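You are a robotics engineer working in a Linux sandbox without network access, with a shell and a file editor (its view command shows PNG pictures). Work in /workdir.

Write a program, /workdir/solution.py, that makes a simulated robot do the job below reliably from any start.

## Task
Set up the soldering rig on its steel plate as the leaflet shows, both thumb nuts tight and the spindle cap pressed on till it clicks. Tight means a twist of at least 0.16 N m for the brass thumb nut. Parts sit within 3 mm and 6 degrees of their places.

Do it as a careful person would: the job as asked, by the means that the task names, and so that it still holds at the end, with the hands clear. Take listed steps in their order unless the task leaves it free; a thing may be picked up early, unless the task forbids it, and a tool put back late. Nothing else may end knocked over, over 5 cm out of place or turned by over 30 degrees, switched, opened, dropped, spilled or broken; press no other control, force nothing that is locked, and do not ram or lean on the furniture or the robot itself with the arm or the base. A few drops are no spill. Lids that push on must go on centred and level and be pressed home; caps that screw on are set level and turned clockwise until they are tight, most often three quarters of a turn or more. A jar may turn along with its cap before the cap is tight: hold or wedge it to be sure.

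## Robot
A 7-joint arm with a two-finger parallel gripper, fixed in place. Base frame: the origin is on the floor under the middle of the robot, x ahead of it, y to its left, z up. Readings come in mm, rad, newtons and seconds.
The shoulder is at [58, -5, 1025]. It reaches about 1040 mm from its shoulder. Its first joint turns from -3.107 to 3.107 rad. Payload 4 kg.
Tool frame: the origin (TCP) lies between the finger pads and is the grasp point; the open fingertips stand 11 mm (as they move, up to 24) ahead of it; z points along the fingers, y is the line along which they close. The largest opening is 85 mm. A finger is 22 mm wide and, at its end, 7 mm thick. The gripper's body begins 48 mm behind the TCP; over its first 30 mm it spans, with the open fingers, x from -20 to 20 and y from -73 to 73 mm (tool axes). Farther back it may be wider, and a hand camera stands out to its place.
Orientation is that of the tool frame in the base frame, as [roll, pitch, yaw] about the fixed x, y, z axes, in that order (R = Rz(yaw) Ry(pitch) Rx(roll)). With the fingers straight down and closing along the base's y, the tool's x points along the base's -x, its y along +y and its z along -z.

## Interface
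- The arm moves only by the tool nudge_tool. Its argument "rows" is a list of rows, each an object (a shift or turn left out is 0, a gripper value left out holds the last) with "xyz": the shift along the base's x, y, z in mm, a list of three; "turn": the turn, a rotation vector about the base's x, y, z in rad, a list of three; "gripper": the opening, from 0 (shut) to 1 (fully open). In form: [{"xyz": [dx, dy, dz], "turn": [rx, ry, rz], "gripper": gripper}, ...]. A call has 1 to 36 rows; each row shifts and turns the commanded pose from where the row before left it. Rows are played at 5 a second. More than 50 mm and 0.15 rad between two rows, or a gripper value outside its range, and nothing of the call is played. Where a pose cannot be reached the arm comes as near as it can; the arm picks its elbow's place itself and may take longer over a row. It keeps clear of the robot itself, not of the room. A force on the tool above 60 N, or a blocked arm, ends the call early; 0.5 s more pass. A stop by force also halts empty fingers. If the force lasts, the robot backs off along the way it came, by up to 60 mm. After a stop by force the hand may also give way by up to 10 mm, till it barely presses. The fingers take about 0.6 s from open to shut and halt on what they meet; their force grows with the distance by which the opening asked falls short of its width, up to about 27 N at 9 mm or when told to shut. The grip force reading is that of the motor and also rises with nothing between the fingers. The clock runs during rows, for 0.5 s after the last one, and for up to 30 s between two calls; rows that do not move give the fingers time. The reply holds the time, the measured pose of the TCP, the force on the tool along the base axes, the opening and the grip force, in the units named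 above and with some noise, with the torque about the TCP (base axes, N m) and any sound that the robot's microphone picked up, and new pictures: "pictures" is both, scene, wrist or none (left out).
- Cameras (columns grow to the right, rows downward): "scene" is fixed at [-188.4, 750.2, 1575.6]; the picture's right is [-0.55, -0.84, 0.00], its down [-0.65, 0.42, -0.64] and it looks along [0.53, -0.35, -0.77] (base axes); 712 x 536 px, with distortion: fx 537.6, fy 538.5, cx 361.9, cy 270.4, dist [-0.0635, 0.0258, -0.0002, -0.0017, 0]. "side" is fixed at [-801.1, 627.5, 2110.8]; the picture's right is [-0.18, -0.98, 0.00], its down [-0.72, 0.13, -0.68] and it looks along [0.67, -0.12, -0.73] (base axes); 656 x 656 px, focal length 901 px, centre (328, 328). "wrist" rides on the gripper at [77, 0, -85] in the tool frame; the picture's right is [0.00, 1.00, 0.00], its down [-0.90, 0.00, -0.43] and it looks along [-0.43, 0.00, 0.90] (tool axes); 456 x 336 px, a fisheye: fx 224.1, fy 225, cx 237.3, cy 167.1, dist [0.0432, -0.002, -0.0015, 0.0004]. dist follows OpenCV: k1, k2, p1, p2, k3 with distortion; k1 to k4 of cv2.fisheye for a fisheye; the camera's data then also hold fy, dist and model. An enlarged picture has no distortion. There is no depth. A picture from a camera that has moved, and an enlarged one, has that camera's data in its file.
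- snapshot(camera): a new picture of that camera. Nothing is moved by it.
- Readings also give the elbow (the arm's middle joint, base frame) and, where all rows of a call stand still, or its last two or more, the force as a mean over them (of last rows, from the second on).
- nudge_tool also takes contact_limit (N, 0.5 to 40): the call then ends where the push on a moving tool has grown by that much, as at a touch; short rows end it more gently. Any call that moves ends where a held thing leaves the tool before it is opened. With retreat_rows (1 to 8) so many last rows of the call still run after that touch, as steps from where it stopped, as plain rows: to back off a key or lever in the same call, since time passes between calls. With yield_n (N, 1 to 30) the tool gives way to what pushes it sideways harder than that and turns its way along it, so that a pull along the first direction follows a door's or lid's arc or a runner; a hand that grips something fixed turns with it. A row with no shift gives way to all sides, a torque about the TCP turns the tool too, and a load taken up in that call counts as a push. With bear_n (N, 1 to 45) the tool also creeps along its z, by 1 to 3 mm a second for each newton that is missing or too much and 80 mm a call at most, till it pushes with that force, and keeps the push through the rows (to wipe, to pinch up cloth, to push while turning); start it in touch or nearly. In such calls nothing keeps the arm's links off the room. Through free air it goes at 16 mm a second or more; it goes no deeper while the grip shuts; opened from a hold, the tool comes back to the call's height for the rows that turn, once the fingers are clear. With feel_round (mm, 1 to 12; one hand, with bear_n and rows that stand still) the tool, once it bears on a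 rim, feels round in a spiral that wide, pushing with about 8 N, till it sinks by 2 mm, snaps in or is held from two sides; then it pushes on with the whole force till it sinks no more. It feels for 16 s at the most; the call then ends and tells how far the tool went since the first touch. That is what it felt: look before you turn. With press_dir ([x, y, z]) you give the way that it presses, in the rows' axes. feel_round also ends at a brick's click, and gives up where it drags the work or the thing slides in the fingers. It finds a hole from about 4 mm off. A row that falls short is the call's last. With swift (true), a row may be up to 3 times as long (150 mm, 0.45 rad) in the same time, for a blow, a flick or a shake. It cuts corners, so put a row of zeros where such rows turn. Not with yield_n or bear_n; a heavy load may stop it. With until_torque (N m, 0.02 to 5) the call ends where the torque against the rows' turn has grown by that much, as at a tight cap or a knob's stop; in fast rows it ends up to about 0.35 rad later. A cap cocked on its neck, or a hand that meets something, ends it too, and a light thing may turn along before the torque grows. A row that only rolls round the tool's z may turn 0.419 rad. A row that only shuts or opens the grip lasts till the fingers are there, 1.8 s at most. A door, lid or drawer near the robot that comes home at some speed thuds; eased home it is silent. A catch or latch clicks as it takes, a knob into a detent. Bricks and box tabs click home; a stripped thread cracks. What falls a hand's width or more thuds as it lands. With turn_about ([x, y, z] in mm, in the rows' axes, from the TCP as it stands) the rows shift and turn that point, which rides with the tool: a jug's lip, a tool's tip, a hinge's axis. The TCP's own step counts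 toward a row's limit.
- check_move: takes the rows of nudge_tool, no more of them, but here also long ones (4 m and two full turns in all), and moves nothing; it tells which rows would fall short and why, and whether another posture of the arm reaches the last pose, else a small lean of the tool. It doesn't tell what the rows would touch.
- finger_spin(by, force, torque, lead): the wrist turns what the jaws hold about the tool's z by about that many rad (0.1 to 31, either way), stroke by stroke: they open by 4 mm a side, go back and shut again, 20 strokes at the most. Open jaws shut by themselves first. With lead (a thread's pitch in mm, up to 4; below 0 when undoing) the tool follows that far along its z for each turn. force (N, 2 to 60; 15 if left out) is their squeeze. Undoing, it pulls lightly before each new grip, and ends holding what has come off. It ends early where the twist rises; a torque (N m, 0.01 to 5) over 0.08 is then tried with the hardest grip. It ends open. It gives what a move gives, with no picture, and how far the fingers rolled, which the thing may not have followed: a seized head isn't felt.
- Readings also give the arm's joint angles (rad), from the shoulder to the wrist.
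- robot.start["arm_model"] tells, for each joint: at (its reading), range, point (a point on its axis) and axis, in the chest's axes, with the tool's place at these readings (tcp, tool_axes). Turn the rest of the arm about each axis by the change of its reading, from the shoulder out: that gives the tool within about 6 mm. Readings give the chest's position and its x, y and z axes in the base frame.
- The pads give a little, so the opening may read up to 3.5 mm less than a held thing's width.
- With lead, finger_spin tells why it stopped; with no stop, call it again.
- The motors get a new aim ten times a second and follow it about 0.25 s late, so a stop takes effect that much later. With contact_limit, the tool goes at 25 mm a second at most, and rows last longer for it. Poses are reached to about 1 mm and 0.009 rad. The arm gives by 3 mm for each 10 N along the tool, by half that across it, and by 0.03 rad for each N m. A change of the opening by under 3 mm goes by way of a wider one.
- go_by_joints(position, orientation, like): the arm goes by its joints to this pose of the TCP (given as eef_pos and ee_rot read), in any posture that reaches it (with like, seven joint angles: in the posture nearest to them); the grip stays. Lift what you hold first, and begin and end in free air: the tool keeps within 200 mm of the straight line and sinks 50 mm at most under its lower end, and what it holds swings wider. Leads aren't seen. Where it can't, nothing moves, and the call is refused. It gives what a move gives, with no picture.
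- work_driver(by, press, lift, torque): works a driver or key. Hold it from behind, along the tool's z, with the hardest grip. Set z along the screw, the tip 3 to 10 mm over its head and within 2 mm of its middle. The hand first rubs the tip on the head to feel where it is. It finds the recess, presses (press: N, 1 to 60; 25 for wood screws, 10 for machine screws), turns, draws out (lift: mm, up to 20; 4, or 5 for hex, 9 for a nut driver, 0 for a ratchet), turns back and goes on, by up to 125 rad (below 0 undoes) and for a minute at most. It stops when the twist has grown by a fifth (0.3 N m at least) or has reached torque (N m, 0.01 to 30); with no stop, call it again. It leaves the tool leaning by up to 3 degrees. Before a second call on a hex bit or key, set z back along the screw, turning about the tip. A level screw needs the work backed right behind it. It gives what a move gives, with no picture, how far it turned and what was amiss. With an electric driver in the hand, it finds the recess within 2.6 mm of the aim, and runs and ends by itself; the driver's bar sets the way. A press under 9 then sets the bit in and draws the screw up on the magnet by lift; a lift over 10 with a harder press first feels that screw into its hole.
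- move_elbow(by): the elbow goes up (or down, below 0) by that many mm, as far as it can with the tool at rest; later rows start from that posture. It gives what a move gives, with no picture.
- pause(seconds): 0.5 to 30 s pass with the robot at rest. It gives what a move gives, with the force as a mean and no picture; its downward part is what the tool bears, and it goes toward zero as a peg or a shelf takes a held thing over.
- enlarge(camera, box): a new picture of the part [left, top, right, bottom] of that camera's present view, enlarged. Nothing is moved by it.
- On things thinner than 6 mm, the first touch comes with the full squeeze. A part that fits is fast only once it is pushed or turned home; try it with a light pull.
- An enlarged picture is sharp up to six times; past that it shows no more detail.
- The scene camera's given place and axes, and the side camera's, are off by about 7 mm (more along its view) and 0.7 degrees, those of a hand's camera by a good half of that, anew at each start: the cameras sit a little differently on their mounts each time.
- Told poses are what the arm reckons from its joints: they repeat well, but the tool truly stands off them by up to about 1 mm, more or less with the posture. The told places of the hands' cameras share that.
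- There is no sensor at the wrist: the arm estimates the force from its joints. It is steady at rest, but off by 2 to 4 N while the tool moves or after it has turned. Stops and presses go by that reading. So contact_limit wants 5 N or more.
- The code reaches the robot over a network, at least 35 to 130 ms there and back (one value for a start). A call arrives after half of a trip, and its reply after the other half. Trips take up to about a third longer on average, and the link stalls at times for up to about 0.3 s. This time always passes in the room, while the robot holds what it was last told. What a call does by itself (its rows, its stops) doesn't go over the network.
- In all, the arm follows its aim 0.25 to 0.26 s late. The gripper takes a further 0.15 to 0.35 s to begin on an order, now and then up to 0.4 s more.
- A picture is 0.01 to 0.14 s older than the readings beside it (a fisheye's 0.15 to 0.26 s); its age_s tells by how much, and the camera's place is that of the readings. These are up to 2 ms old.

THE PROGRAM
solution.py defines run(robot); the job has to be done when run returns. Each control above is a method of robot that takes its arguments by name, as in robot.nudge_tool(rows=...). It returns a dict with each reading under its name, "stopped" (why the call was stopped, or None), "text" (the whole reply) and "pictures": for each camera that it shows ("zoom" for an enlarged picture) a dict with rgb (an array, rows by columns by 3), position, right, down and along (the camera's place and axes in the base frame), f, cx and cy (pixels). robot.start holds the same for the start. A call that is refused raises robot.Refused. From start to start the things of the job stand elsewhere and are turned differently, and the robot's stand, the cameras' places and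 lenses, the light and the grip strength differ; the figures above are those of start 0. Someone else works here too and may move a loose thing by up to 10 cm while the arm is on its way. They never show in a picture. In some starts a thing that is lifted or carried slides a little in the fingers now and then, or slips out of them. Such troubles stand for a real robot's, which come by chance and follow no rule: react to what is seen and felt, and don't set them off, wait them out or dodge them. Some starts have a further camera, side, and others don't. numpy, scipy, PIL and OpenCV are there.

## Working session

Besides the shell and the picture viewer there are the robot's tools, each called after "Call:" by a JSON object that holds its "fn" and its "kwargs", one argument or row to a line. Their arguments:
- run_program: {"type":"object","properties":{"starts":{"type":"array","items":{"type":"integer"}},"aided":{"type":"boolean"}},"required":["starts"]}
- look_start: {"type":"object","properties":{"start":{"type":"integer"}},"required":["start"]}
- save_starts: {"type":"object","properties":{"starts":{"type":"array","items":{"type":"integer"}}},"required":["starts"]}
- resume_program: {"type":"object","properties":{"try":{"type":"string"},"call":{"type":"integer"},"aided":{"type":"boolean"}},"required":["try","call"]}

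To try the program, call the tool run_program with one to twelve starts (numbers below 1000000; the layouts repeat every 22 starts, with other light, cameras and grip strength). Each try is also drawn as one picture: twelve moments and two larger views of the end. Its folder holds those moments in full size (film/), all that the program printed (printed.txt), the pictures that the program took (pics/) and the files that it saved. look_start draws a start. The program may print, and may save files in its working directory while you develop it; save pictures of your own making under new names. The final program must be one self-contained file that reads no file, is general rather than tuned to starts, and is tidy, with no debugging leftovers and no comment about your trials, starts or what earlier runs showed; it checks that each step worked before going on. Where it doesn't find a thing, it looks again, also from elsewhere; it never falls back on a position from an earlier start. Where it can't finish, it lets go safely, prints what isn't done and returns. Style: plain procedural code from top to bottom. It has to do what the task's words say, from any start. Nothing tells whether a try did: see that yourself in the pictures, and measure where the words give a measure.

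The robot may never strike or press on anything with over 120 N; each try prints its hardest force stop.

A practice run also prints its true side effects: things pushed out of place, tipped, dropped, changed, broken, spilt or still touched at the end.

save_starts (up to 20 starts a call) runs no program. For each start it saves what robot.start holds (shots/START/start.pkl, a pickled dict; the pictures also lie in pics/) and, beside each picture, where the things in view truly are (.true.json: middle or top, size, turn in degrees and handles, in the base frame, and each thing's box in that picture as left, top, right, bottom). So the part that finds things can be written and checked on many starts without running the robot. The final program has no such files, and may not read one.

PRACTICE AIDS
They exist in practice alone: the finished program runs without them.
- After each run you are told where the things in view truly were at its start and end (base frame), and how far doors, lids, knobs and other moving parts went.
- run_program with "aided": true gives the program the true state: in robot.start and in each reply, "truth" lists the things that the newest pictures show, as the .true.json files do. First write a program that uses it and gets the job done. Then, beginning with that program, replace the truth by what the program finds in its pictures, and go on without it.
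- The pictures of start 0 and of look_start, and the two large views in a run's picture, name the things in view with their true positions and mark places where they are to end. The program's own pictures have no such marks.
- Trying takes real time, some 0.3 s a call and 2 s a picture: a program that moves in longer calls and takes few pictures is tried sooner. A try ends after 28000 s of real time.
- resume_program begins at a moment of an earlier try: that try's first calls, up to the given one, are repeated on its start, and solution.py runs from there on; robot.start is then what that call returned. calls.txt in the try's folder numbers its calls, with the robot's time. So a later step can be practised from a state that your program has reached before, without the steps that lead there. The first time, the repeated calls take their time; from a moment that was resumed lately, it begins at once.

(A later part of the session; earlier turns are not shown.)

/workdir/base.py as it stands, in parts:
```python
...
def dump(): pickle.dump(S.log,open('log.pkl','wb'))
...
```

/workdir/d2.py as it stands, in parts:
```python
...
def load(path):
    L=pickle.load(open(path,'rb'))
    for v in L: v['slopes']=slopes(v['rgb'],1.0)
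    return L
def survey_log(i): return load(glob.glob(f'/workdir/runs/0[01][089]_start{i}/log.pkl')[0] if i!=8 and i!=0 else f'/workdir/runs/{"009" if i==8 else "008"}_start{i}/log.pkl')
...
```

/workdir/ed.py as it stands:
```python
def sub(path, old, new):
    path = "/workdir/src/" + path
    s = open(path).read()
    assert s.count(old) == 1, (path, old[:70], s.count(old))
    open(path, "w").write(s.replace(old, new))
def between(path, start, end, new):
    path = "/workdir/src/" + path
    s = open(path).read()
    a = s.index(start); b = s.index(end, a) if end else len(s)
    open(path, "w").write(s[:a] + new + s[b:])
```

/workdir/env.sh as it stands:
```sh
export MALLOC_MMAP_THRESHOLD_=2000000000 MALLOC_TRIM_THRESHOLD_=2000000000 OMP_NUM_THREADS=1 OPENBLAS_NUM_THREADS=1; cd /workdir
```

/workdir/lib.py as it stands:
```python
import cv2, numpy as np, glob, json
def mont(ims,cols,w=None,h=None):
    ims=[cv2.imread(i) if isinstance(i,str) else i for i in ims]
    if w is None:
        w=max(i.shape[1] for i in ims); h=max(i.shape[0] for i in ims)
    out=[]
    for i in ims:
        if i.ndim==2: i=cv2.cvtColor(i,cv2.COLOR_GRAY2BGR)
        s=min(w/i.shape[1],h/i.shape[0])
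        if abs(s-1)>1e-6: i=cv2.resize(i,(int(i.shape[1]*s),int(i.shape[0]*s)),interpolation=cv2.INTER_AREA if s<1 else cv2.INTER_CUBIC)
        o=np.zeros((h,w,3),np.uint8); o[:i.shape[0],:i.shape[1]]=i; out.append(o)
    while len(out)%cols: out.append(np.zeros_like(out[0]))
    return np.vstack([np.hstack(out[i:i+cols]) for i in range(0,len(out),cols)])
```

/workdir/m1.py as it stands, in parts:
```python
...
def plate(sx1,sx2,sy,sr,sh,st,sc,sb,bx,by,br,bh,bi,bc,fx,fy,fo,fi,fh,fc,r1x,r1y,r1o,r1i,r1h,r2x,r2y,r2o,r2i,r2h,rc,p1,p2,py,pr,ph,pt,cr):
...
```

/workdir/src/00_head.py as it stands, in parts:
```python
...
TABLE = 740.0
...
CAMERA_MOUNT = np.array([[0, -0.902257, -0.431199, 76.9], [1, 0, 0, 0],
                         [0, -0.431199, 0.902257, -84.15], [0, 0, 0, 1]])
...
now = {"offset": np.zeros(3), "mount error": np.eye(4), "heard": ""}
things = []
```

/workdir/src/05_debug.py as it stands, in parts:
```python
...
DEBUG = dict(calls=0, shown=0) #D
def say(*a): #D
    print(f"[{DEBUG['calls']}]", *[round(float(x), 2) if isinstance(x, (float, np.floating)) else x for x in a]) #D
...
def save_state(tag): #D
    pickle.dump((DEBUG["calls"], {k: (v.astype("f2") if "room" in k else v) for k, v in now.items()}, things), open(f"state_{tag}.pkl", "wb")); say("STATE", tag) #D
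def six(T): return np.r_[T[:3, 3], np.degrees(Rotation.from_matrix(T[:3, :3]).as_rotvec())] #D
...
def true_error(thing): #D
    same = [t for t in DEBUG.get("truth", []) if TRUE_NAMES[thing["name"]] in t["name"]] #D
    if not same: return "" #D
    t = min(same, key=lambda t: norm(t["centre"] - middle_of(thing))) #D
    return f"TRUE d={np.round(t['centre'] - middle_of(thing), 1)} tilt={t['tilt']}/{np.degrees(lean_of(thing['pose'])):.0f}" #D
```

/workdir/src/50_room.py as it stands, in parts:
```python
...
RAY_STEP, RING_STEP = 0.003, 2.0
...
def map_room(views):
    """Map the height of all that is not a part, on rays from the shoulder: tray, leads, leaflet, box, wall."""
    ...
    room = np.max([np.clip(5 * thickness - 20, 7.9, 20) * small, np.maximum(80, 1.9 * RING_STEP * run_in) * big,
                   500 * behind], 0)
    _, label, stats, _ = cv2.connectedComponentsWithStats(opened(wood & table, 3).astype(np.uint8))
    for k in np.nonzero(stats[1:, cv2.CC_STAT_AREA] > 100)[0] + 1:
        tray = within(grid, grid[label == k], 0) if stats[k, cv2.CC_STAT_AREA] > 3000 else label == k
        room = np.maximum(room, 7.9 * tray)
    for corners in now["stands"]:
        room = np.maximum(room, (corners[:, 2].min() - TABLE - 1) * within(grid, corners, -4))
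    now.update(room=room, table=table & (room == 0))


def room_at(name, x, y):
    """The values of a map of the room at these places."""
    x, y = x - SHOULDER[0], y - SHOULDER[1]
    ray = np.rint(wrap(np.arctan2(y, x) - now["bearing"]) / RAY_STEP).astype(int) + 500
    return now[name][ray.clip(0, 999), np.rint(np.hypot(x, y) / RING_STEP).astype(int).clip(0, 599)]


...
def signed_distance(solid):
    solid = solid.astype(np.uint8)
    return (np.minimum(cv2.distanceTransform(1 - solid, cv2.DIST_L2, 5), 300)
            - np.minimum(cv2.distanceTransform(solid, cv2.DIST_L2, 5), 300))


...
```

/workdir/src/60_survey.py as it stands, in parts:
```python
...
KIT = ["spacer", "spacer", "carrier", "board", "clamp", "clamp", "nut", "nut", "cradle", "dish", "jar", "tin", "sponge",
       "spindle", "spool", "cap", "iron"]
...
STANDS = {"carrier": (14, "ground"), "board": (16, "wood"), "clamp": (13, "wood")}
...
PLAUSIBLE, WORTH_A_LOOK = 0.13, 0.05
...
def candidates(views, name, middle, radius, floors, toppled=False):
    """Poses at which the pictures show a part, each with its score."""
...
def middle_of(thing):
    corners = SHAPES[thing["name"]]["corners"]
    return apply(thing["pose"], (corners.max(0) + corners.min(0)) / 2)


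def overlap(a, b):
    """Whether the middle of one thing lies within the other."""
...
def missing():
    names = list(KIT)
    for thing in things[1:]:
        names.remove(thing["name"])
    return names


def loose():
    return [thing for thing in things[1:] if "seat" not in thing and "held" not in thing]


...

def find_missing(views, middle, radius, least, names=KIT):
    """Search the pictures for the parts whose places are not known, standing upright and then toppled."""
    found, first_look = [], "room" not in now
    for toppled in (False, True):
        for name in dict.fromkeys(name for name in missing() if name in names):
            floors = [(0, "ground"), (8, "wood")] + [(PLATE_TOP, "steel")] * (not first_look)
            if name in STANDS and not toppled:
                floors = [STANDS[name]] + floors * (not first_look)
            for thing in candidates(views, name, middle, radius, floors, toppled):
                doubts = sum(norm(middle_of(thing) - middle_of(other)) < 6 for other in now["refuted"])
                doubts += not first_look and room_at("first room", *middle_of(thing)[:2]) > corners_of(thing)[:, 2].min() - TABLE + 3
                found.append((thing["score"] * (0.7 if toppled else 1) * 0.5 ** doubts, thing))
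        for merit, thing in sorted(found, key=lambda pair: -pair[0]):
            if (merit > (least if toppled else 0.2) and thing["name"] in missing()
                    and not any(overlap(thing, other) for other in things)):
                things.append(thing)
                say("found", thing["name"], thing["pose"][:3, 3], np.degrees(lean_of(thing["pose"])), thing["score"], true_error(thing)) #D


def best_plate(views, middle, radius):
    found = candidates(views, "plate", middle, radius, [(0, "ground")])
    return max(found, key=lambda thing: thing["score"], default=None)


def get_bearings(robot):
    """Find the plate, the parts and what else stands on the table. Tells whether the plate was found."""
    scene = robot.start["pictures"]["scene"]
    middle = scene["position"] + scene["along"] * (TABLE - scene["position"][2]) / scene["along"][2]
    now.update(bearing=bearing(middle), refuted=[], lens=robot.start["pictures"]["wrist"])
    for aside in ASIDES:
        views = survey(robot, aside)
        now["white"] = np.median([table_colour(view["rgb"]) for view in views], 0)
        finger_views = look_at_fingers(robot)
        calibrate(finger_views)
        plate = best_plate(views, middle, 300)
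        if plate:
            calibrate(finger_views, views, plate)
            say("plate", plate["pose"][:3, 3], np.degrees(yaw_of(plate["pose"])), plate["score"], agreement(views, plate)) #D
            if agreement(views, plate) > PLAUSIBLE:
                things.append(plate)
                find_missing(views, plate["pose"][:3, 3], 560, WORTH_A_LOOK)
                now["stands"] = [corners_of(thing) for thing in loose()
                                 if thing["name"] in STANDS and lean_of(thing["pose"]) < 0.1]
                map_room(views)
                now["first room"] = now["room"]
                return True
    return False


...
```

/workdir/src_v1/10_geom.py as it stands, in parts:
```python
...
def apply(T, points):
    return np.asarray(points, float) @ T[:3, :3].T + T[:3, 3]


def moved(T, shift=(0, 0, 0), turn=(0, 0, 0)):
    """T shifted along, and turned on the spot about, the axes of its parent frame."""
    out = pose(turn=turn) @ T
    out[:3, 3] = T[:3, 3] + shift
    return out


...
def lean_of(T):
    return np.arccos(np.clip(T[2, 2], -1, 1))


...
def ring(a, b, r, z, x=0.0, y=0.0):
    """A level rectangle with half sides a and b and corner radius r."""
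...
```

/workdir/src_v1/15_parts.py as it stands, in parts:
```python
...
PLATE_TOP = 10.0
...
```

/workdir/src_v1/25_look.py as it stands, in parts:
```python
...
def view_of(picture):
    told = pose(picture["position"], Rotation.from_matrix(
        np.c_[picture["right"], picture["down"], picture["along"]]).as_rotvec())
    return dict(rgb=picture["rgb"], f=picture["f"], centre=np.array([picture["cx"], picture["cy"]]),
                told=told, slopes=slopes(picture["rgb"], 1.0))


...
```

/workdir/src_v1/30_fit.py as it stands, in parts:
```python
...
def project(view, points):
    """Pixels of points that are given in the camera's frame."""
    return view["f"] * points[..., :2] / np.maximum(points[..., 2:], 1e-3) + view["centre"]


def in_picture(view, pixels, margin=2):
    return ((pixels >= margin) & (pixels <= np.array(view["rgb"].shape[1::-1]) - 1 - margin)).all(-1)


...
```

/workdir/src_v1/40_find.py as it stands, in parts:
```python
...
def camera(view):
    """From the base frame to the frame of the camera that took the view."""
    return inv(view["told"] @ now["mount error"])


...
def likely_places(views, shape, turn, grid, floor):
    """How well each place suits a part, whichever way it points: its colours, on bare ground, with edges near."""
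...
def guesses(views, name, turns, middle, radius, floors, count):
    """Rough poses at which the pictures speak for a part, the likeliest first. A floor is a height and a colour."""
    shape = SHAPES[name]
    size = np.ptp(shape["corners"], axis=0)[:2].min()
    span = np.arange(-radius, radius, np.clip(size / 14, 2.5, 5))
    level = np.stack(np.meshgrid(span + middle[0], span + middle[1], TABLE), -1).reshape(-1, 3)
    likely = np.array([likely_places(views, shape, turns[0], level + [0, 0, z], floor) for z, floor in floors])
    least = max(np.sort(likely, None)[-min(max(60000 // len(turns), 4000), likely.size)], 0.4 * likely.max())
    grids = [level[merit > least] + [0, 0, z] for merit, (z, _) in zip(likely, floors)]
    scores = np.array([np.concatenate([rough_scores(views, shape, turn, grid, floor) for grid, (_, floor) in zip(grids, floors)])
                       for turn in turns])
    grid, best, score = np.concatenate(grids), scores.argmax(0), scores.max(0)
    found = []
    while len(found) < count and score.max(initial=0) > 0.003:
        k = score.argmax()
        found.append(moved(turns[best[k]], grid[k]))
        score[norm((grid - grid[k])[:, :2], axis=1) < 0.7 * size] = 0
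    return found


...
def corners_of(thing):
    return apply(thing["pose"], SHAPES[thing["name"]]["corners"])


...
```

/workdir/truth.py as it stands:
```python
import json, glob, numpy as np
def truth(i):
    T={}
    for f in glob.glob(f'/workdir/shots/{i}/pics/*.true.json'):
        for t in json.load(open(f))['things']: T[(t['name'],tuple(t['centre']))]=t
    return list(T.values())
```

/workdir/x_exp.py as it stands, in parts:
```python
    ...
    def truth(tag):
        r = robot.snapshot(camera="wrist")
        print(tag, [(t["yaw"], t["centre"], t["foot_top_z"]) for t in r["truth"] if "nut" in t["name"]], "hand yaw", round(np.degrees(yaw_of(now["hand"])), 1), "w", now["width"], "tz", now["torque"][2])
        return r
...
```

```bash
cd /workdir; grep -v found runs/021_start25/printed.txt | cut -c1-170 | head -60 | tail -32; for s in 23 25 26 27 28 29 30 31; do echo == $s; grep -h "found" runs/021_start$s/printed.txt | head -17 | awk '{printf "%s:%s ", $3, $0~/TRUE/?"":"?"} END {print ""}' | cut -c1-10; grep -h "found" runs/021_start$s/printed.txt | head -17 | sed 's/.*found //; s/\[[^]]*\]//' | awk '$3<0.2 || $2>3' | cut -c1-100;  grep -h "LOST\|FELT\|+ \|NO PLAN\|gone\|route" runs/021_start$s/printed.txt | cut -c1-110 | head -8; done
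```

```text
[68]   as gripped 0.0 TRUE d=[0.3 0.7 0.5] tilt=0/0
[68]   in hand [-0.08 -0.08  0.32] -0.13 0.73 0.27 TRUE d=[0.3 0.7 0.5] tilt=0/0
[68]   in hand [-0.87 -0.05  1.52] 0.55 0.74 0.28 TRUE d=[-0.4  1.2  1.7] tilt=0/1
[69]   rig [-0.57 -0.06  0.45] [0.   0.01 0.  ] 0.58 TRUE d=[ 0.1  1.4 -0.5] tilt=0/0
[71]   aim [ 0.   -0.08 43.8 ] [-0.3  1.4  0.5]
[72]   lowered [0.2  0.02 1.1 ] [ 0.3 -0.9  7.2]
[75]   rig [-0.16 -0.04 -0.09] [0.01 0.   0.01] 0.62 TRUE d=[ 0.3  1.4 -0.4] tilt=0/0
[76]   placed [ 0.29 -0.19 -0.07] [0.01 0.09 0.  ] 0.19 [0.62 0.24] TRUE d=[-0.4  0.8  1. ] tilt=0/0
[76]   fixed True
[76] STATE 1
[76] carrier cost 0.35 True gap 6 pick [-283.77    0.     -0.  ] place [-100.68    0.01    0.  ]
[83]   two views [-0.   -0.   -0.08] [ 0.9  -0.34  0.27] z 13.82 0.21
[83]   near view [ 1.05 -0.34  0.26] 0.28 [0.6  0.62] TRUE d=[-0.4  0.8 -0.3] tilt=0/0
[85]   down [-0.77 -0.52  1.25  0.03  0.4  -0.02] [0.2 1.2 0.6]
[86]   gripped 56.1 56 [-1.12 -0.42  1.05  0.21  0.23 -0.08] [-0.8  0.6 -0.2]
[89]   as gripped 0.0 TRUE d=[-0.9  1.2 -0.1] tilt=0/0
[89]   in hand [-0.69 -0.    0.14] 0.04 0.58 0.22 TRUE d=[-0.5  0.7  0. ] tilt=0/0
[89]   in hand [-0.75 -0.02  0.43] -0.15 0.59 0.22 TRUE d=[-0.4  0.6  0.3] tilt=0/0
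[94]   as gripped 0.0 TRUE d=[-0.   0.5  0.2] tilt=0/0
[94]   in hand [-0.51 -0.01  0.15] -0.0 0.49 0.16 TRUE d=[0.1 0.4 0.2] tilt=0/0
[94]   in hand [-0.58 -0.02  0.43] -0.18 0.5 0.16 TRUE d=[0.1 0.5 0.5] tilt=0/0
[95]   rig [0.19 0.24 0.02] [-0.   -0.   -0.02] 0.53 TRUE d=[ 0.1  1.2 -0.4] tilt=0/0
[97]   aim [-0.11 -0.04 25.44] [-0.6 -2.7 -2.8]
[98]   lowered [-0.31  0.46  0.74] [-1.5 -0.8  0.5]
[101]   rig [-0.06  0.29 -0.1 ] [-0.01  0.    0.02] 0.46 TRUE d=[ 0.2  0.9 -0.3] tilt=0/0
[102]   placed [-0.28  0.32  0.05] [-0.26 -0.28  0.1 ] 0.1 [0.34 0.68] TRUE d=[0.5 0.7 0.5] tilt=0/0
[127] look round 0.22
[127] carrier NO PLAN inf [269.32 370.06 774.6 ]
[152] look round 0.2
[152] carrier NO PLAN inf [269.2  369.75 773.82]
[177] look round 0.19
[177] carrier NO PLAN inf [268.96 370.83 778.92]
== 23
cap:? spon
tin  0.0 0.18 TRUE d=[-1.   0.5  0.1] tilt=0/0
[91]    + nudge_tool ['stopped in row 3: the held thing left the tool; the commanded pose is now the measured 
[92]   LOST 0.0
[139]    + nudge_tool ["stopped in row 8: the force on the tool changed by as much as was asked; the commanded
[140]    + nudge_tool ['the tool went since the first touch: [-1.1, -0.3, -11.0]', 'stopped in row 10: it sank
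[140]   FELT [-1.07  0.38  0.6 ] [ 0.8 -1.4  1.4]
[165] board NO PLAN 171.9 [ 63.32 520.76 740.  ]
[190] board NO PLAN 171.9 [ 64.25 520.29 740.03]
[215] board NO PLAN 171.9 [ 64.21 520.36 740.22]
== 25
cap:? spon
tin  0.0 0.16 TRUE d=[1.3 1.  0. ] tilt=0/0
dish  0.0 0.13 TRUE d=[ 0.2  2.3 -0.4] tilt=0/0
[127] carrier NO PLAN inf [269.32 370.06 774.6 ]
[152] carrier NO PLAN inf [269.2  369.75 773.82]
[177] carrier NO PLAN inf [268.96 370.83 778.92]
[227] carrier NO PLAN inf [292.51 349.33 775.71]
== 26
cap:? spon
tin  0.0 0.19 TRUE d=[ 1.2 -0.8 -0.3] tilt=0/0
nut  105.25 0.15 TRUE d=[276.3  49.8  -3.6] tilt=0/105
[88]    + nudge_tool ['stopped in row 5: the held thing left the tool; the commanded pose is now the measured 
[89]   LOST 0.0
[135]    + nudge_tool ["stopped in row 11: the force on the tool changed by as much as was asked; the commande
[136]    + nudge_tool ['the tool went since the first touch: [-0.3, -0.2, -6.2]', 'stopped in row 10: it sank 
[136]   FELT [ 0.08 -0.19  0.36] [0.1 0.2 1.3]
[162] board NO PLAN 162.0 [436.32 316.92 740.  ]
[188] board NO PLAN 171.9 [436.37 317.33 740.32]
[213] board NO PLAN 171.9 [436.28 317.56 740.02]
== 27
sponge: bo
tin  37.59 0.44 TRUE d=[-176.7 -418.9  -10.4] tilt=0/38
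dish  171.8 0.35 TRUE d=[-466.3 -320.6   -2. ] tilt=0/172
[130] board NO PLAN 171.9 [511.6  276.18 740.  ]
[155]   gone tin 0.01
[155]   gone dish 0.02
[155] board NO PLAN 162.0 [508.88 280.35 739.59]
[180]   gone dish 0.0
[180] board NO PLAN 162.0 [509.59 279.75 739.16]
[205]   gone cap 0.0
[205]   gone tin 0.0
== 28
cap:? spon
carrier  0.0 0.19 TRUE d=[ 1.9 -1.7  0.1] tilt=0/0
jar  0.0 0.18 TRUE d=[ 1.6 -1.7  0.4] tilt=0/0
dish  0.0 0.14 TRUE d=[ 3.5  0.1 -0.6] tilt=0/0
cradle  0.0 0.13 TRUE d=[ 2.3 -1.5 -0.3] tilt=0/0
tin  0.0 0.13 TRUE d=[ 2.4 -2.2 -0.1] tilt=0/0
nut  89.81 0.13 TRUE d=[ 0.8  2.1 -0. ] tilt=90/90
[47]    + nudge_tool ['the tool went since the first touch: [-0.5, 0.5, -0.7]']
[47]   FELT [-0.3   1.17  1.06] [2.1 0.4 7.7]
[129] carrier NO PLAN inf [325.42 382.38 776.28]
[154] carrier NO PLAN inf [305.14 405.56 774.12]
[204] carrier NO PLAN inf [305.24 405.26 774.6 ]
[229] carrier NO PLAN inf [325.73 381.78 776.07]
== 29
sponge: ca
nut  0.0 0.18 TRUE d=[-676.2 -252.2   -0.3] tilt=0/0
tin  0.0 0.17 TRUE d=[-0.7 -0.3  0.2] tilt=0/0
[128]   gone nut 0.0
[128] carrier NO PLAN inf [314.69 481.97 774.27]
[228] carrier NO PLAN inf [314.77 481.97 774.51]
== 30
sponge: sp
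dish  93.46 0.31 TRUE d=[-465.   137.5  -21.1] tilt=0/93
jar  139.11 0.31 TRUE d=[-4.8  2.5 -5.6] tilt=0/139
iron  0.0 0.19 TRUE d=[ 2.2 -4.1 -0.5] tilt=0/0
tin  0.0 0.16 TRUE d=[0.3 0.2 0.2] tilt=0/0
[127] board NO PLAN 171.9 [551.75 150.5  740.  ]
[152]   gone dish 0.02
[152] board NO PLAN 171.9 [551.33 150.88 739.78]
[177]   gone dish 0.0
[177] board NO PLAN 171.9 [551.79 151.1  739.81]
[252] board NO PLAN inf [533.24 174.1  764.55]
== 31
sponge: bo
tin  0.0 0.16 TRUE d=[-1.3 -1.1  0. ] tilt=0/0
[127] board NO PLAN 171.9 [444.15 239.44 740.  ]
[152] board NO PLAN 171.9 [444.18 239.88 739.91]
[177] board NO PLAN 171.9 [444.13 239.96 739.77]
[202] board NO PLAN inf [195.07 852.11 775.55]
[227] board NO PLAN inf [444.32 278.89 742.37]
```

```bash
cd /workdir; for s in 23 26; do echo == $s; sed -n '/STATE 1$/,/STATE 2$/p' runs/021_start$s/printed.txt | grep -v "in hand" | cut -c1-150 | head -24; done; cat t4.py; python - <<'EOF'
import cv2, glob, numpy as np
fs = ["runs/021_start25/d0102_placed_carrier.jpg", glob.glob("runs/021_start28/d*_placed_carrier.jpg")[0], glob.glob("runs/021_start29/d*_placed_carrier.jpg")[0], "runs/021_start25/d0101_rig.jpg"]
ims = [cv2.resize(cv2.imread(f), (560, 440)) for f in fs]
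cv2.imwrite("/tmp/v.png", np.vstack([np.hstack(ims[:2]), np.hstack(ims[2:])]))
EOF
```

```text
== 23
[76] STATE 1
[76] carrier cost 0.04 True gap 6 pick [-270.86    0.     -0.  ] place [-93.96  -0.01   0.01]
[83]   two views [ 0.   -0.    0.13] [-0.48 -0.25  0.41] z 13.41 0.3
[83]   near view [-0.55 -0.22  0.43] 0.34 [0.65 0.64] TRUE d=[-1.6 -0.1  0.1] tilt=0/0
[85]   down [-0.23  0.51  0.06 -0.09  0.   -0.05] [1.9 1.6 1.1]
[86]   gripped 55.9 56 [-0.16  0.58 -0.14 -0.09  0.   -0.05] [2.  1.6 1.1]
[89]   as gripped 0.0 TRUE d=[-1.5  0.2  0.6] tilt=1/0
[91]    + nudge_tool ['stopped in row 3: the held thing left the tool; the commanded pose is now the measured one']
[91]    > nudge_tool stopped in row 3: the held thing left the tool; the commanded pose is 
[92]   LOST 0.0
[117] look round 0.52
[117] found carrier [340.21 324.52 751.86] 0.0 0.24 TRUE d=[-1.2 -0.5 -1.4] tilt=0/0
[117] carrier cost 20.34 True gap 6 pick [-271.75  -25.     -0.  ] place [-93.97 -25.01   0.01]
[124]   two views [ 0.   -0.    0.03] [-0.6  -0.54 -1.82] z 10.04 0.28
[124]   near view [-0.68 -0.46 -1.82] 0.21 [0.61 0.32] TRUE d=[-0.5 -0.1  0.5] tilt=0/0
[126]   down [ 0.36  0.17 -0.15 -0.05 -0.21 -0.29] [ 1.1 -0.1 -0.1]
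[127]   gripped 55.9 56 [ 0.13 -0.24 -2.03  0.24 -0.1  -0.29] [ 0.9 -2.   3.6]
[130]   as gripped 0.0 TRUE d=[-1.2 -0.1  1. ] tilt=0/0
[135]   as gripped 0.0 TRUE d=[-1.2 -0.8  0.6] tilt=0/0
[136]   rig [-0.24  0.69 -0.35] [-0.01  0.   -0.19] 0.59 TRUE d=[-1.9 -0.4 -0.4] tilt=0/0
[138]   aim [-0.07  0.28 24.6 ] [-0.5  3.6 -1.6]
[139]    + nudge_tool ["stopped in row 8: the force on the tool changed by as much as was asked; the commanded pose now lies on the row's line, as far
[139]    > nudge_tool stopped in row 8: the force on the tool changed by as much as was aske
[139]   lowered [-0.07  0.58 11.4 ] [-0.5 -2.5  2. ]
== 26
[77] STATE 1
[77] carrier cost 0.0 True gap 6 pick [-281.86   -0.     -0.  ] place [-105.81    0.     -0.01]
[84]   two views [ 0.   -0.    0.11] [-0.25 -0.02  0.41] z 14.91 0.32
[84]   near view [-0.04 -0.05  0.41] 0.37 [0.7 0.6] TRUE d=[ 0.7 -1.2 -1.4] tilt=0/0
[86]   down [ 0.59 -0.4  -0.69  0.32  0.06  0.28] [1.  0.7 0.5]
[87]   gripped 55.9 56 [ 0.36 -0.06 -0.69 -0.09 -0.17  0.28] [0.9 0.2 0.2]
[88]    + nudge_tool ['stopped in row 5: the held thing left the tool; the commanded pose is now the measured one']
[88]    > nudge_tool stopped in row 5: the held thing left the tool; the commanded pose is 
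[89]   LOST 0.0
[114] look round 0.67
[114] found carrier [261.51 358.47 754.04] 0.0 0.33 TRUE d=[ 0.5 -0.5 -0.5] tilt=0/0
[114] carrier cost 2.48 True gap 6 pick [-102.86  -15.      0.  ] place [-106.31  -15.     -0.01]
[121]   two views [ 0.   -0.    0.04] [-0.12  0.15  0.2 ] z 14.24 0.35
[121]   near view [-0.17  0.26  0.2 ] 0.4 [0.68 0.76] TRUE d=[ 0.7 -0.7 -0.7] tilt=0/0
[123]   down [-0.57 -0.03  0.07 -0.29 -0.13  0.1 ] [ 0.4 -0.1  0.2]
[124]   gripped 55.9 56 [-0.58 -0.17 -0.03 -0.29 -0.13  0.1 ] [ 0.4 -0.1  0.1]
[127]   as gripped 0.0 TRUE d=[ 0.8 -0.9  0.3] tilt=0/0
[131]   as gripped 0.0 TRUE d=[ 1.2 -0.2  0.2] tilt=0/0
[132]   rig [ 0.45 -0.3  -0.52] [ 0.01 -0.02 -0.02] 0.58 TRUE d=[ 0.3 -1.  -0.6] tilt=0/0
[134]   aim [-0.12 -0.39 25.46] [ 0.3 -0.1 -1.5]
[135]    + nudge_tool ["stopped in row 11: the force on the tool changed by as much as was asked; the commanded pose now lies on the row's line, as fa
[135]    > nudge_tool stopped in row 11: the force on the tool changed by as much as was ask
[135]   lowered [ 0.28 -0.09  8.16] [ 0.   0.9 -2.2]
[136]    + nudge_tool ['the tool went since the first touch: [-0.3, -0.2, -6.2]', 'stopped in row 10: it sank and bears again, or is held from two sid
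from d2 import *
res=pickle.load(open('calib.pkl','rb'))
import d2; d2.say=lambda *a: None
for i in [int(a) for a in sys.argv[1:]]:
    L=survey_log(i); M,P=res[i]; S=[v for v in L if v['tag']=='survey']; F=[v for v in L if v['tag']=='fing']
    now.clear(); things.clear(); now.update({'offset':np.zeros(3),'mount error':np.eye(4)})
    d2.survey=lambda r,a: S; d2.look_at_fingers=lambda r: F
    class Rb: start=pickle.load(open(f'shots/{i}/start.pkl','rb'))
    t=time.time(); ok=get_bearings(Rb); D=inv(M)@now['mount error']
    out=[]
    for g in things:
        c=[(norm((g['pose']-T)[:3,3]),abs(wrap((yaw_of(g['pose'])-yaw_of(T))*SYMMETRY[n]))/max(SYMMETRY[n],1)) for n,T in P if n==g['name']]
        d,y=min(c+[(999,0)])
        if d>1.2 or y>.03 or g['score']<.2 or lean_of(g['pose'])>.05: out.append(f"{g['name']} d{d:.1f} y{y:.2f} s{g['score']:.2f} z{g['pose'][2,3]-740:.1f} l{np.degrees(lean_of(g['pose'])):.0f}")
    print(i,ok,int(time.time()-t),D[:3,3],missing(),' | '.join(out),flush=True)
    pickle.dump((dict(now),list(things)),open(f'/tmp/state{i}.pkl','wb'))
```

View /tmp/v.png

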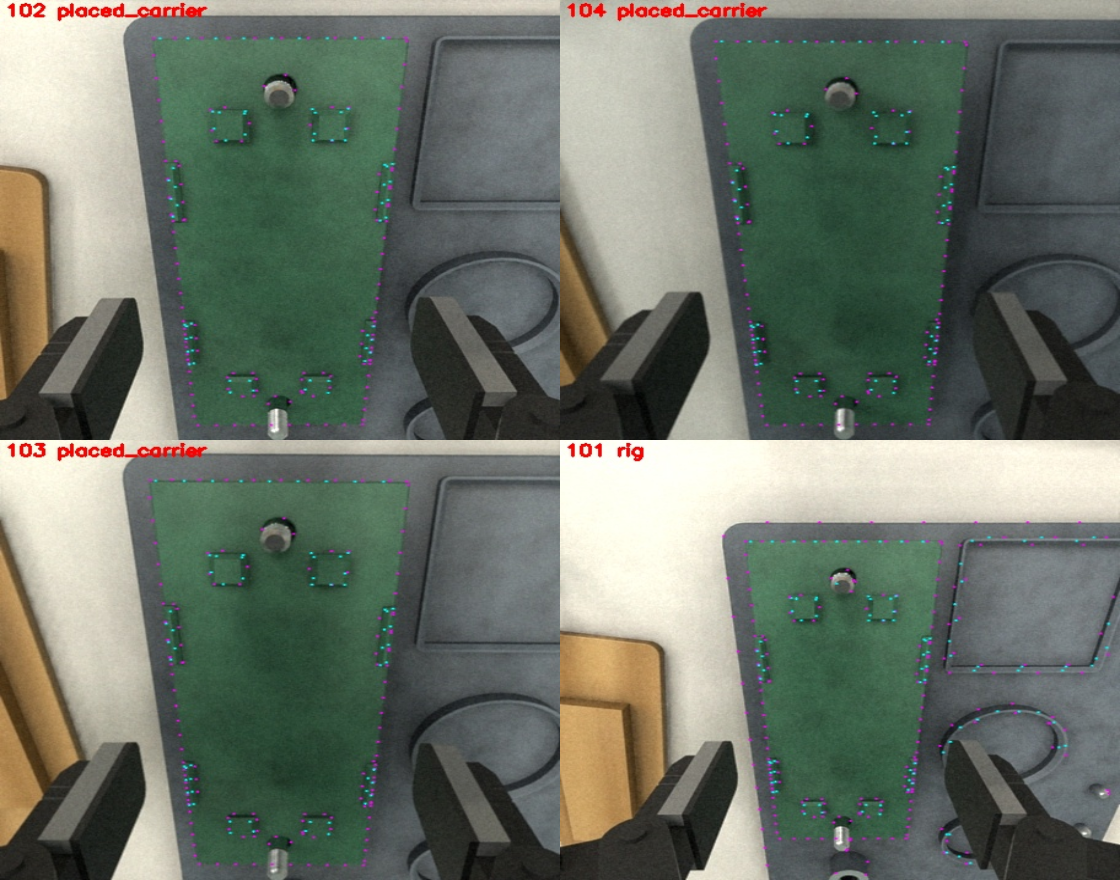

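```bash
cd /workdir; cat d2.py | head -40; ls runs/021_start23/pics | head -6; cat runs/021_start23/pics/$(ls runs/021_start23/pics | grep json | sed -n 5p) | head -c 700; echo; ls runs/021_start23/pics | wc -l; du -sh runs; df -h . | tail -1
```

```text
import pickle, glob, json, time, sys, os
from lib import mont
from truth import truth
for _f in sorted(glob.glob('/workdir/src/[0-9]*.py')): exec(compile(open(_f).read(),_f,'exec'))
np.set_printoptions(precision=2, suppress=True, linewidth=200)
R=np.radians
def load(path):
    L=pickle.load(open(path,'rb'))
    for v in L: v['slopes']=slopes(v['rgb'],1.0)
    return L
def survey_log(i): return load(glob.glob(f'/workdir/runs/0[01][089]_start{i}/log.pkl')[0] if i!=8 and i!=0 else f'/workdir/runs/{"009" if i==8 else "008"}_start{i}/log.pkl')
NAMES={'steel base plate':'plate','green carrier plate':'carrier','blue repair board':'board','black spacer':'spacer','red toe clamp':'clamp','reel spindle':'spindle','blue solder spool':'spool','square steel dish':'dish','yellow tip sponge':'sponge','brass wool tin':'tin','shut flux jar':'jar','grey iron cradle':'cradle','cordless iron':'iron','brass thumb nut':'nut'}
def true_pose(t):
    n=NAMES[t['name']]; T=flat(t['centre'][0],t['centre'][1],t['foot_top_z'][0],R(t['yaw']))
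    if n=='clamp': T=T@flat(0,0,0,np.pi)@flat(-7,0,0)
    if n=='iron': T=T@flat(0,0,0,np.pi)
    return n,T
def true_poses(i): return [true_pose(t)+(t['tilt'],) for t in truth(i%22)]
def draw(view,items,scale=1,covers=(),img=None,gain=1):
    im=np.clip(view['rgb'][...,::-1]*float(gain),0,255).astype('u1').copy() if img is None else img
    if scale!=1 and img is None: im=cv2.resize(im,None,fx=scale,fy=scale,interpolation=cv2.INTER_CUBIC)
    for shape,T in items:
        p,px,n,w=edge_points(view,shape,T,300,covers)
        for q,ww in zip(px,w): cv2.circle(im,tuple(int(v) for v in np.round(((q+.5)*scale-.5)*16)),10,(255,0,255) if ww>.5 else (255,255,0),-1,cv2.LINE_AA,4)
    return im
def six(x): return pose(x[:3],x[3:6])
def calib_truth(i,L):
    F=[v for v in L if v['tag']=='fing']; S=[v for v in L if v['tag']=='survey']
    P=[T for n,T,_ in true_poses(i) if n=='plate'][0]
    tf=[(v,SHAPES['pad'],(lambda x,v=v,s=s: inv(CAMERA_MOUNT@six(x))@pad_pose(v['width']+x[6],s)),()) for v in F for s in (1,-1)]
    tp=[(v,SHAPES['plate'],(lambda x,v=v: inv(v['told']@six(x))@moved(P,x[7:10],(0,0,x[10]))),()) for v in S+F]
    x=fit(tf+tp,np.array([5,5,5,.007,.007,.007,.15,3,3,.7,.02]),(6,4,3,2,1.5,1,.7,.5,.3,.2))
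    return x
SYM=dict(plate=1,spacer=0,carrier=2,board=1,clamp=1,nut=0,cradle=2,dish=4,jar=0,tin=0,sponge=4,spindle=0,spool=0,cap=0,iron=1)
000_scene.json
000_scene.png
000_side.json
000_side.png
000_wrist.json
000_wrist.png
{"position": [422.9, 294.2, 1109.4], "right": [0.8906, 0.4546, 0.0007], "down": [0.3057, -0.6, 0.7394], "along": [0.3365, -0.6583, -0.6734], "f": 517.1, "cx": 62.6, "cy": 357.1, "age_s": 0.175}
246
1.2G	runs
/dev/vda        252G  2.8G   79G   4% /
```

```bash
cd /workdir; python - <<'EOF'
from ed import *
between("60_survey.py", "def find_missing", "def best_plate", '''def merit_of(thing):
    """A find's score, lessened where it is toppled, hemmed in by clutter, or where a close look found nothing."""
    merit = thing["score"] * (1 - 0.3 * (lean_of(thing["pose"]) > 0.2) - 0.2 * abs(np.sin(2 * lean_of(thing["pose"]))))
    merit *= 0.5 ** sum(norm(middle_of(thing) - middle_of(other)) < 6 for other in now["refuted"])
    if "room" in now:
        corners, ways = corners_of(thing), ring(1, 1, 1, 0)
        halo = corners[(ways @ corners.T).argmax(1)] + 16 * ways
        merit *= np.mean(room_at("room", *halo.T[:2]) < 21) ** 3
    if "first room" in now and room_at("first room", *middle_of(thing)[:2]) > corners_of(thing)[:, 2].min() - TABLE + 3:
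        merit *= 0.5
    return merit


def find_missing(views, middle, radius, least, names=KIT, any_way_up=True, hints=()):
    """Search the pictures for the parts whose places are not known."""
    found = list(hints)
    for name in dict.fromkeys(name for name in missing() if name in names):
        floors = [(0, "ground"), (8, "wood")] + [(PLATE_TOP, "steel")] * ("first room" in now)
        if any_way_up:
            found += candidates(views, name, middle, radius, floors, toppled=True)
        if name in STANDS:
            floors = [STANDS[name]] + floors * any_way_up
        found += candidates(views, name, middle, radius, floors)
    for thing in sorted(found, key=merit_of, reverse=True):
        if merit_of(thing) > least and thing["name"] in missing() and not any(overlap(thing, other) for other in things):
            things.append(thing)
            say("found", thing["name"], thing["pose"][:3, 3], np.degrees(lean_of(thing["pose"])), thing["score"], merit_of(thing), true_error(thing)) #D
    DEBUG["found"] = found #D


''')
sub("60_survey.py", '''                find_missing(views, plate["pose"][:3, 3], 560, WORTH_A_LOOK)
                now["stands"] = [corners_of(thing) for thing in loose()
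                                 if thing["name"] in STANDS and lean_of(thing["pose"]) < 0.1]
                map_room(views)
                now["first room"] = now["room"]
''', '''                find_missing(views, plate["pose"][:3, 3], 560, PLAUSIBLE, any_way_up=False)
                now["stands"] = [corners_of(thing) for thing in loose() if thing["name"] in STANDS]
                map_room(views)
                if missing():
                    find_missing(views, plate["pose"][:3, 3], 560, WORTH_A_LOOK)
                    map_room(views)
                now["first room"] = now["room"]
''')
EOF
cat > replay.py <<'EOF'
from d2 import *
import d2
res = pickle.load(open('/workdir/calib.pkl', 'rb'))
def pic(path):
    j = json.load(open(path[:-4] + '.json')); j = {k: (np.array(v) if isinstance(v, list) else v) for k, v in j.items()}
    j['rgb'] = np.ascontiguousarray(cv2.imread(path)[..., ::-1]); return j
def zoom(path, width):
    v = view_of(pic(path)); v.update(hand=v['told'] @ inv(CAMERA_MOUNT), width=width); return v
def zooms(run): return sorted(glob.glob(f'/workdir/runs/{run}/pics/*_zoom*.png'))
def bearings(run):
    now.clear(); things.clear(); now.update({'offset': np.zeros(3), 'mount error': np.eye(4), 'heard': ''})
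    if isinstance(run, int):
        L = survey_log(run); S = [v for v in L if v['tag'] == 'survey']; F = [v for v in L if v['tag'] == 'fing']; lay = run
        class Rb: start = pickle.load(open(f'/workdir/shots/{run}/start.pkl', 'rb'))
    else:
        Z = zooms(run); S = [zoom(p, 85.2) for p in Z[:15]]; F = [zoom(p, w) for p, w in zip(Z[15:17], (49, 85))]; lay = int(run.split('start')[1]) % 22
        class Rb: start = dict(pictures=dict(scene=pic(f'/workdir/runs/{run}/pics/000_scene.png'), wrist=None))
    d2.survey = lambda r, a: S; d2.look_at_fingers = lambda r: F
    get_bearings(Rb)
    return lay, S
if __name__ == '__main__':
    d2.say = lambda *a: None
    for run in sys.argv[1:]:
        t = time.time(); lay, S = bearings(int(run) if run.isdigit() else run); P = res[lay][1]; out = []
        for g in things:
            d = min([norm((g['pose'] - T)[:3, 3]) for n, T in P if n == g['name']] + [999])
            if d > 4 or g['score'] < .16 or lean_of(g['pose']) > .05: out.append(f"{g['name']} d{d:.1f} s{g['score']:.2f} l{np.degrees(lean_of(g['pose'])):.0f}")
        print(run, int(time.time() - t), missing(), ' | '.join(out), flush=True)
        for g in sorted(DEBUG['found'], key=merit_of, reverse=True)[:3] if any(lean_of(g['pose']) > .1 for g in DEBUG['found']) else []:
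            print('      ', g['name'], g['pose'][:3, 3], f"l{np.degrees(lean_of(g['pose'])):.0f} s{g['score']:.2f} m{merit_of(g):.2f}", np.array(g['why']), flush=True)
        pickle.dump((dict(now), list(things)), open(f'/tmp/state_{run}.pkl', 'wb'))
EOF
ls runs/021_start23/pics | sed -n 7,12p; . env.sh; (python replay.py 021_start27 021_start26 021_start29 18 > /tmp/a.txt 2>&1 &) ; python replay.py 021_start30 021_start28 2 11 > /tmp/b.txt 2>&1; sleep 20; cat /tmp/a.txt /tmp/b.txt
```

```text
002_zoom.json
002_zoom.png
003_zoom.json
003_zoom.png
004_zoom.json
004_zoom.png
021_start27 109 ['dish'] cap d999.0 s0.43 l0 | nut d201.1 s0.32 l0 | cradle d4.4 s0.27 l0 | tin d4.5 s0.18 l0
       dish [556.7  926.64 754.22] l172 s0.35 m0.00 [0.64 0.75]
       dish [619.97 837.47 751.73] l177 s0.23 m0.00 [0.53 0.66]
       dish [822.61 727.7  765.67] l79 s0.15 m0.00 [0.43 0.63]
021_start26 97 [] cap d999.0 s0.64 l0 | nut d275.0 s0.15 l105
       nut [220.93 717.51 741.65] l0 s0.43 m0.43 [0.75 0.58]
       nut [221.14 718.06 740.61] l0 s0.42 m0.42 [0.74 0.59]
       nut [398.7  816.37 739.99] l0 s0.11 m0.11 [0.37 0.63]
021_start29 89 [] cap d999.0 s0.48 l0 | nut d168.5 s0.32 l0 | nut d722.3 s0.18 l0
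18 106 [] cap d999.0 s0.48 l0 | nut d62.6 s0.40 l0 | tin d0.3 s0.12 l0
       tin [675.53 327.49 740.02] l0 s0.12 m0.12 [0.43 0.46]
       tin [960.85 476.51 771.93] l134 s0.11 m0.00 [0.37 0.66]
       tin [883.9  564.06 739.99] l0 s0.03 m0.00 [0.21 0.46]
021_start30 95 [] cap d999.0 s0.41 l0 | nut d315.3 s0.40 l0
021_start28 135 [] cap d999.0 s0.50 l0 | nut d999.0 s0.28 l0 | dish d2.3 s0.14 l0 | tin d2.3 s0.13 l0 | cradle d1.8 s0.13 l0 | nut d999.0 s0.13 l90
       nut [ 21.9  582.63 739.89] l0 s0.28 m0.28 [0.62 0.53]
       tin [622.76 342.04 740.1 ] l0 s0.13 m0.13 [0.44 0.45]
       cradle [490.85 504.32 739.58] l0 s0.13 m0.13 [0.4  0.67]
2 84 [] cap d999.0 s0.44 l0 | nut d248.8 s0.29 l0 | tin d0.4 s0.13 l0 | dish d0.4 s0.11 l0
       dish [434.51 690.56 740.07] l0 s0.11 m0.11 [0.4  0.44]
       dish [ 58.38 580.15 767.95] l90 s0.09 m0.06 [0.39 0.32]
       dish [745.81 406.98 766.58] l92 s0.04 m0.03 [0.24 0.57]
11 107 [] cap d999.0 s0.48 l0 | nut d999.0 s0.41 l0 | nut d999.0 s0.17 l78
       nut [ 75.48 662.36 738.98] l0 s0.41 m0.41 [0.75 0.53]
       nut [ 75.5  662.35 751.6 ] l173 s0.29 m0.19 [0.62 0.55]
       nut [-128.44  588.31  753.46] l78 s0.17 m0.11 [0.47 0.63]
```

```bash
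cd /workdir; python - <<'EOF'
from ed import *
sub("50_room.py", '''    now.update(room=room, table=table & (room == 0))''', '''    now.update(room=room, table=table & (room == 0), remoteness=RING_STEP * signed_distance(table))''')
sub("40_find.py", '''    likely = np.array([likely_places(''', '''    if "room" in now:
        level = level[room_at("remoteness", *level.T[:2]) < size / 2 + 22]
    likely = np.array([likely_places(''')
sub("40_find.py", '''        found.append(moved(turns[best[k]], grid[k]))
''', '''        guess = dict(name=name, pose=moved(turns[best[k]], grid[k]))
        found += [guess["pose"]] * (not any(overlap(guess, other) for other in things if other["name"] != name or name != "plate"))
''')
sub("60_survey.py", '''                find_missing(views, plate["pose"][:3, 3], 560, PLAUSIBLE, any_way_up=False)
''', '''                map_room(views)
                find_missing(views, plate["pose"][:3, 3], 560, PLAUSIBLE, any_way_up=False)
''')
sub("60_survey.py", '''refuted=[], lens''', '''refuted=[], stands=[], lens''')
sub("05_debug.py", '''if "room" in k else v''', '''if "room" in k or k == "remoteness" else v''')
EOF
. env.sh; (python replay.py 021_start27 021_start26 021_start29 18 > /tmp/a.txt 2>&1 &) ; python replay.py 021_start30 021_start28 2 11 > /tmp/b.txt 2>&1; sleep 20; cat /tmp/a.txt /tmp/b.txt
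```

```text
021_start27 153 [] cap d999.0 s0.43 l0 | nut d201.1 s0.32 l0 | tin d4.5 s0.18 l0 | cradle d4.4 s0.27 l0 | board d8.0 s0.24 l0
       board [268.79 627.52 756.02] l180 s0.46 m0.32 [0.84 0.42]
       spindle [234.57 703.37 740.24] l0 s0.29 m0.29 [0.58 0.76]
       cradle [617.71 174.47 739.95] l0 s0.27 m0.27 [0.58 0.64]
021_start26 82 [] cap d999.0 s0.64 l0 | nut d275.0 s0.15 l105
       nut [-48.97 671.33 751.23] l105 s0.15 m0.04 [0.45 0.54]
       nut [-56.85 662.19 739.98] l0 s0.01 m0.01 [0.15 0.26]
021_start29 76 [] cap d999.0 s0.48 l0 | nut d168.5 s0.32 l0
021_start30 89 [] cap d999.0 s0.41 l0 | nut d315.3 s0.40 l0
021_start28 121 [] cap d999.0 s0.50 l0 | nut d999.0 s0.28 l0 | dish d2.3 s0.14 l0 | tin d2.3 s0.13 l0 | cradle d1.8 s0.13 l0 | nut d999.0 s0.13 l90
       tin [622.76 342.04 740.1 ] l0 s0.13 m0.13 [0.44 0.45]
       cradle [490.85 504.32 739.58] l0 s0.13 m0.13 [0.4  0.67]
       nut [180.17 422.63 750.82] l90 s0.13 m0.09 [0.51 0.26]
2 70 [] cap d999.0 s0.44 l0 | nut d248.8 s0.29 l0 | tin d0.4 s0.13 l0 | dish d0.4 s0.11 l0
       dish [434.51 690.56 740.07] l0 s0.11 m0.11 [0.4  0.44]
       dish [ 58.38 580.15 767.95] l90 s0.09 m0.06 [0.39 0.32]
       dish [119.64 540.79 767.62] l83 s0.02 m0.01 [0.2  0.24]
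11 123 ['tin', 'iron'] cap d999.0 s0.48 l0 | nut d999.0 s0.41 l0 | nut d999.0 s0.17 l78
       nut [-128.44  588.31  753.46] l78 s0.17 m0.11 [0.47 0.63]
       nut [  6.46 541.33 739.94] l0 s0.11 m0.05 [0.48 0.22]
       tin [580.85 229.62 740.03] l0 s0.18 m0.02 [0.5 0.5]
```

```bash
cd /workdir; python - <<'EOF'
from ed import *
sub("60_survey.py", '''    if "room" in now:
        corners, ways = corners_of(thing), ring(1, 1, 1, 0)
        halo = corners[(ways @ corners.T).argmax(1)] + 16 * ways
        merit *= np.mean(room_at("room", *halo.T[:2]) < 21) ** 3
''', '''    corners, ways = corners_of(thing), ring(1, 1, 1, 0)
    halo = corners[(ways @ corners.T).argmax(1)] + 16 * ways
    merit *= np.mean(room_at("room", *halo.T[:2]) < 21) ** 2
''')
sub("60_survey.py", '''        if any_way_up:
''', '''        if any_way_up and name not in ("carrier", "board"):
''')
sub("60_survey.py", '''    for thing in sorted(found, key=merit_of, reverse=True):
        if merit_of(thing) > least and''', '''    merit = merit_of if any_way_up else lambda thing: thing["score"]
    for thing in sorted(found, key=merit, reverse=True):
        if merit(thing) > least and''')
EOF
. env.sh; (python replay.py 021_start27 11 > /tmp/a.txt 2>&1 &) ; cat > /tmp/v.py <<'EOF'
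import sys; sys.path.insert(0,'/workdir')
from replay import *
n_, t_ = pickle.load(open('/tmp/state_021_start26.pkl','rb')); now.update(n_); things[:] = t_
Z = [zoom(p, 85.2) for p in zooms('021_start26')[:15]]
nut = [t for t in things if t['name']=='nut'][-1]; ims=[]
for v in Z:
    px = project(v, apply(camera(v), middle_of(nut)))
    if in_picture(v, px, 5):
        im = cv2.getRectSubPix(np.ascontiguousarray(v['rgb'][...,::-1]), (120,120), tuple(map(float,px))); ims.append(cv2.resize(im,(360,360),interpolation=cv2.INTER_CUBIC))
cv2.imwrite('/tmp/v.png', np.hstack(ims[:3]))
EOF
python /tmp/v.py; sleep 200; cat /tmp/a.txt
```

```text
021_start27 82 [] cap d999.0 s0.43 l0 | nut d201.1 s0.32 l0 | cradle d4.4 s0.27 l0 | tin d4.5 s0.18 l0
11 89 [] cap d999.0 s0.48 l0 | nut d999.0 s0.41 l0 | nut d999.0 s0.17 l78
       nut [-128.44  588.31  753.46] l78 s0.17 m0.11 [0.47 0.63]
       nut [  6.46 541.33 739.94] l0 s0.11 m0.05 [0.48 0.22]
       nut [  7.36 548.84 755.97] l130 s0.05 m0.01 [0.33 0.24]
```

View /tmp/v.png

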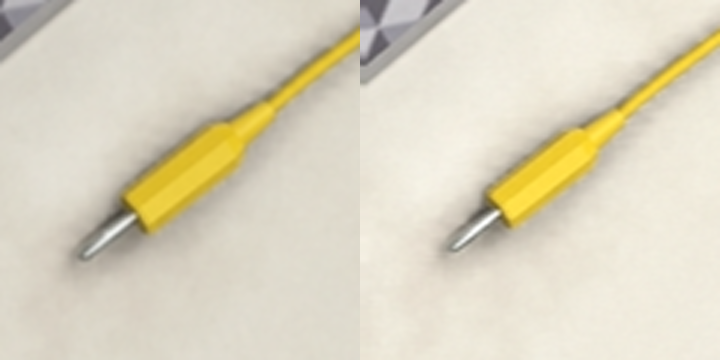

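```bash
cd /workdir; . env.sh; cat > /tmp/v.py <<'EOF'
import sys; sys.path.insert(0,'/workdir')
from replay import *
def crops(Z, p, n=2, half=50):
    out=[]
    for v in Z:
        px = project(v, apply(camera(v), np.array(p,float)))
        if in_picture(v, px, 5):
            im = cv2.getRectSubPix(np.ascontiguousarray(v['rgb'][...,::-1]), (2*half,2*half), tuple(map(float,px))); out.append(cv2.resize(im,(280,280),interpolation=cv2.INTER_CUBIC))
    return (out+[np.zeros((280,280,3),'u1')]*n)[:n]
for i in (4, 11, 6):
    if os.path.exists(f'/tmp/state{i}.pkl'):
        n_, t_ = pickle.load(open(f'/tmp/state{i}.pkl','rb')); print(i, [(t['pose'][:3,3], round(t['score'],2), round(np.degrees(lean_of(t['pose'])))) for t in t_ if t['name']=='nut'])
    print([ (t['centre'], t['tilt']) for t in truth(i) if 'nut' in t['name']])
n_, t_ = pickle.load(open('/tmp/state4.pkl','rb')); nuts=[t['pose'][:3,3]+[0,0,6] for t in t_ if t['name']=='nut']
n_, t_ = pickle.load(open('/tmp/state_021_start26.pkl','rb')); now.update(n_); things[:] = t_
Z = [zoom(p, 85.2) for p in zooms('021_start26')[:15]]
row1 = crops(Z, nuts[0]) + crops(Z, nuts[1])
n_, t_ = pickle.load(open('/tmp/state_11.pkl','rb')); now.update(n_); things[:] = t_
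Z = [v for v in survey_log(11) if v['tag']=='survey']
row2 = crops(Z, (-128,588,750)) + crops(Z, (7,545,750))
cv2.imwrite('/tmp/v.png', np.vstack([np.hstack(row1), np.hstack(row2)]))
EOF
python /tmp/v.py
```

```text
4 [(array([221.82, 716.04, 739.86]), np.float64(0.36), 0), (array([-12.94, 599.76, 739.4 ]), np.float64(0.29), 0)]
[([223.0, 717.0, 746.0], 0)]
11 [(array([ 75.48, 662.36, 738.98]), np.float64(0.41), 0), (array([-128.44,  588.31,  753.46]), np.float64(0.17), 78)]
[([8.0, 541.0, 750.0], 48)]
6 [(array([ 23.28, 582.14, 739.76]), np.float64(0.27), 0), (array([-48.12, 600.14, 750.41]), np.float64(0.25), 96)]
[([177.0, 430.0, 751.0], 90)]
```

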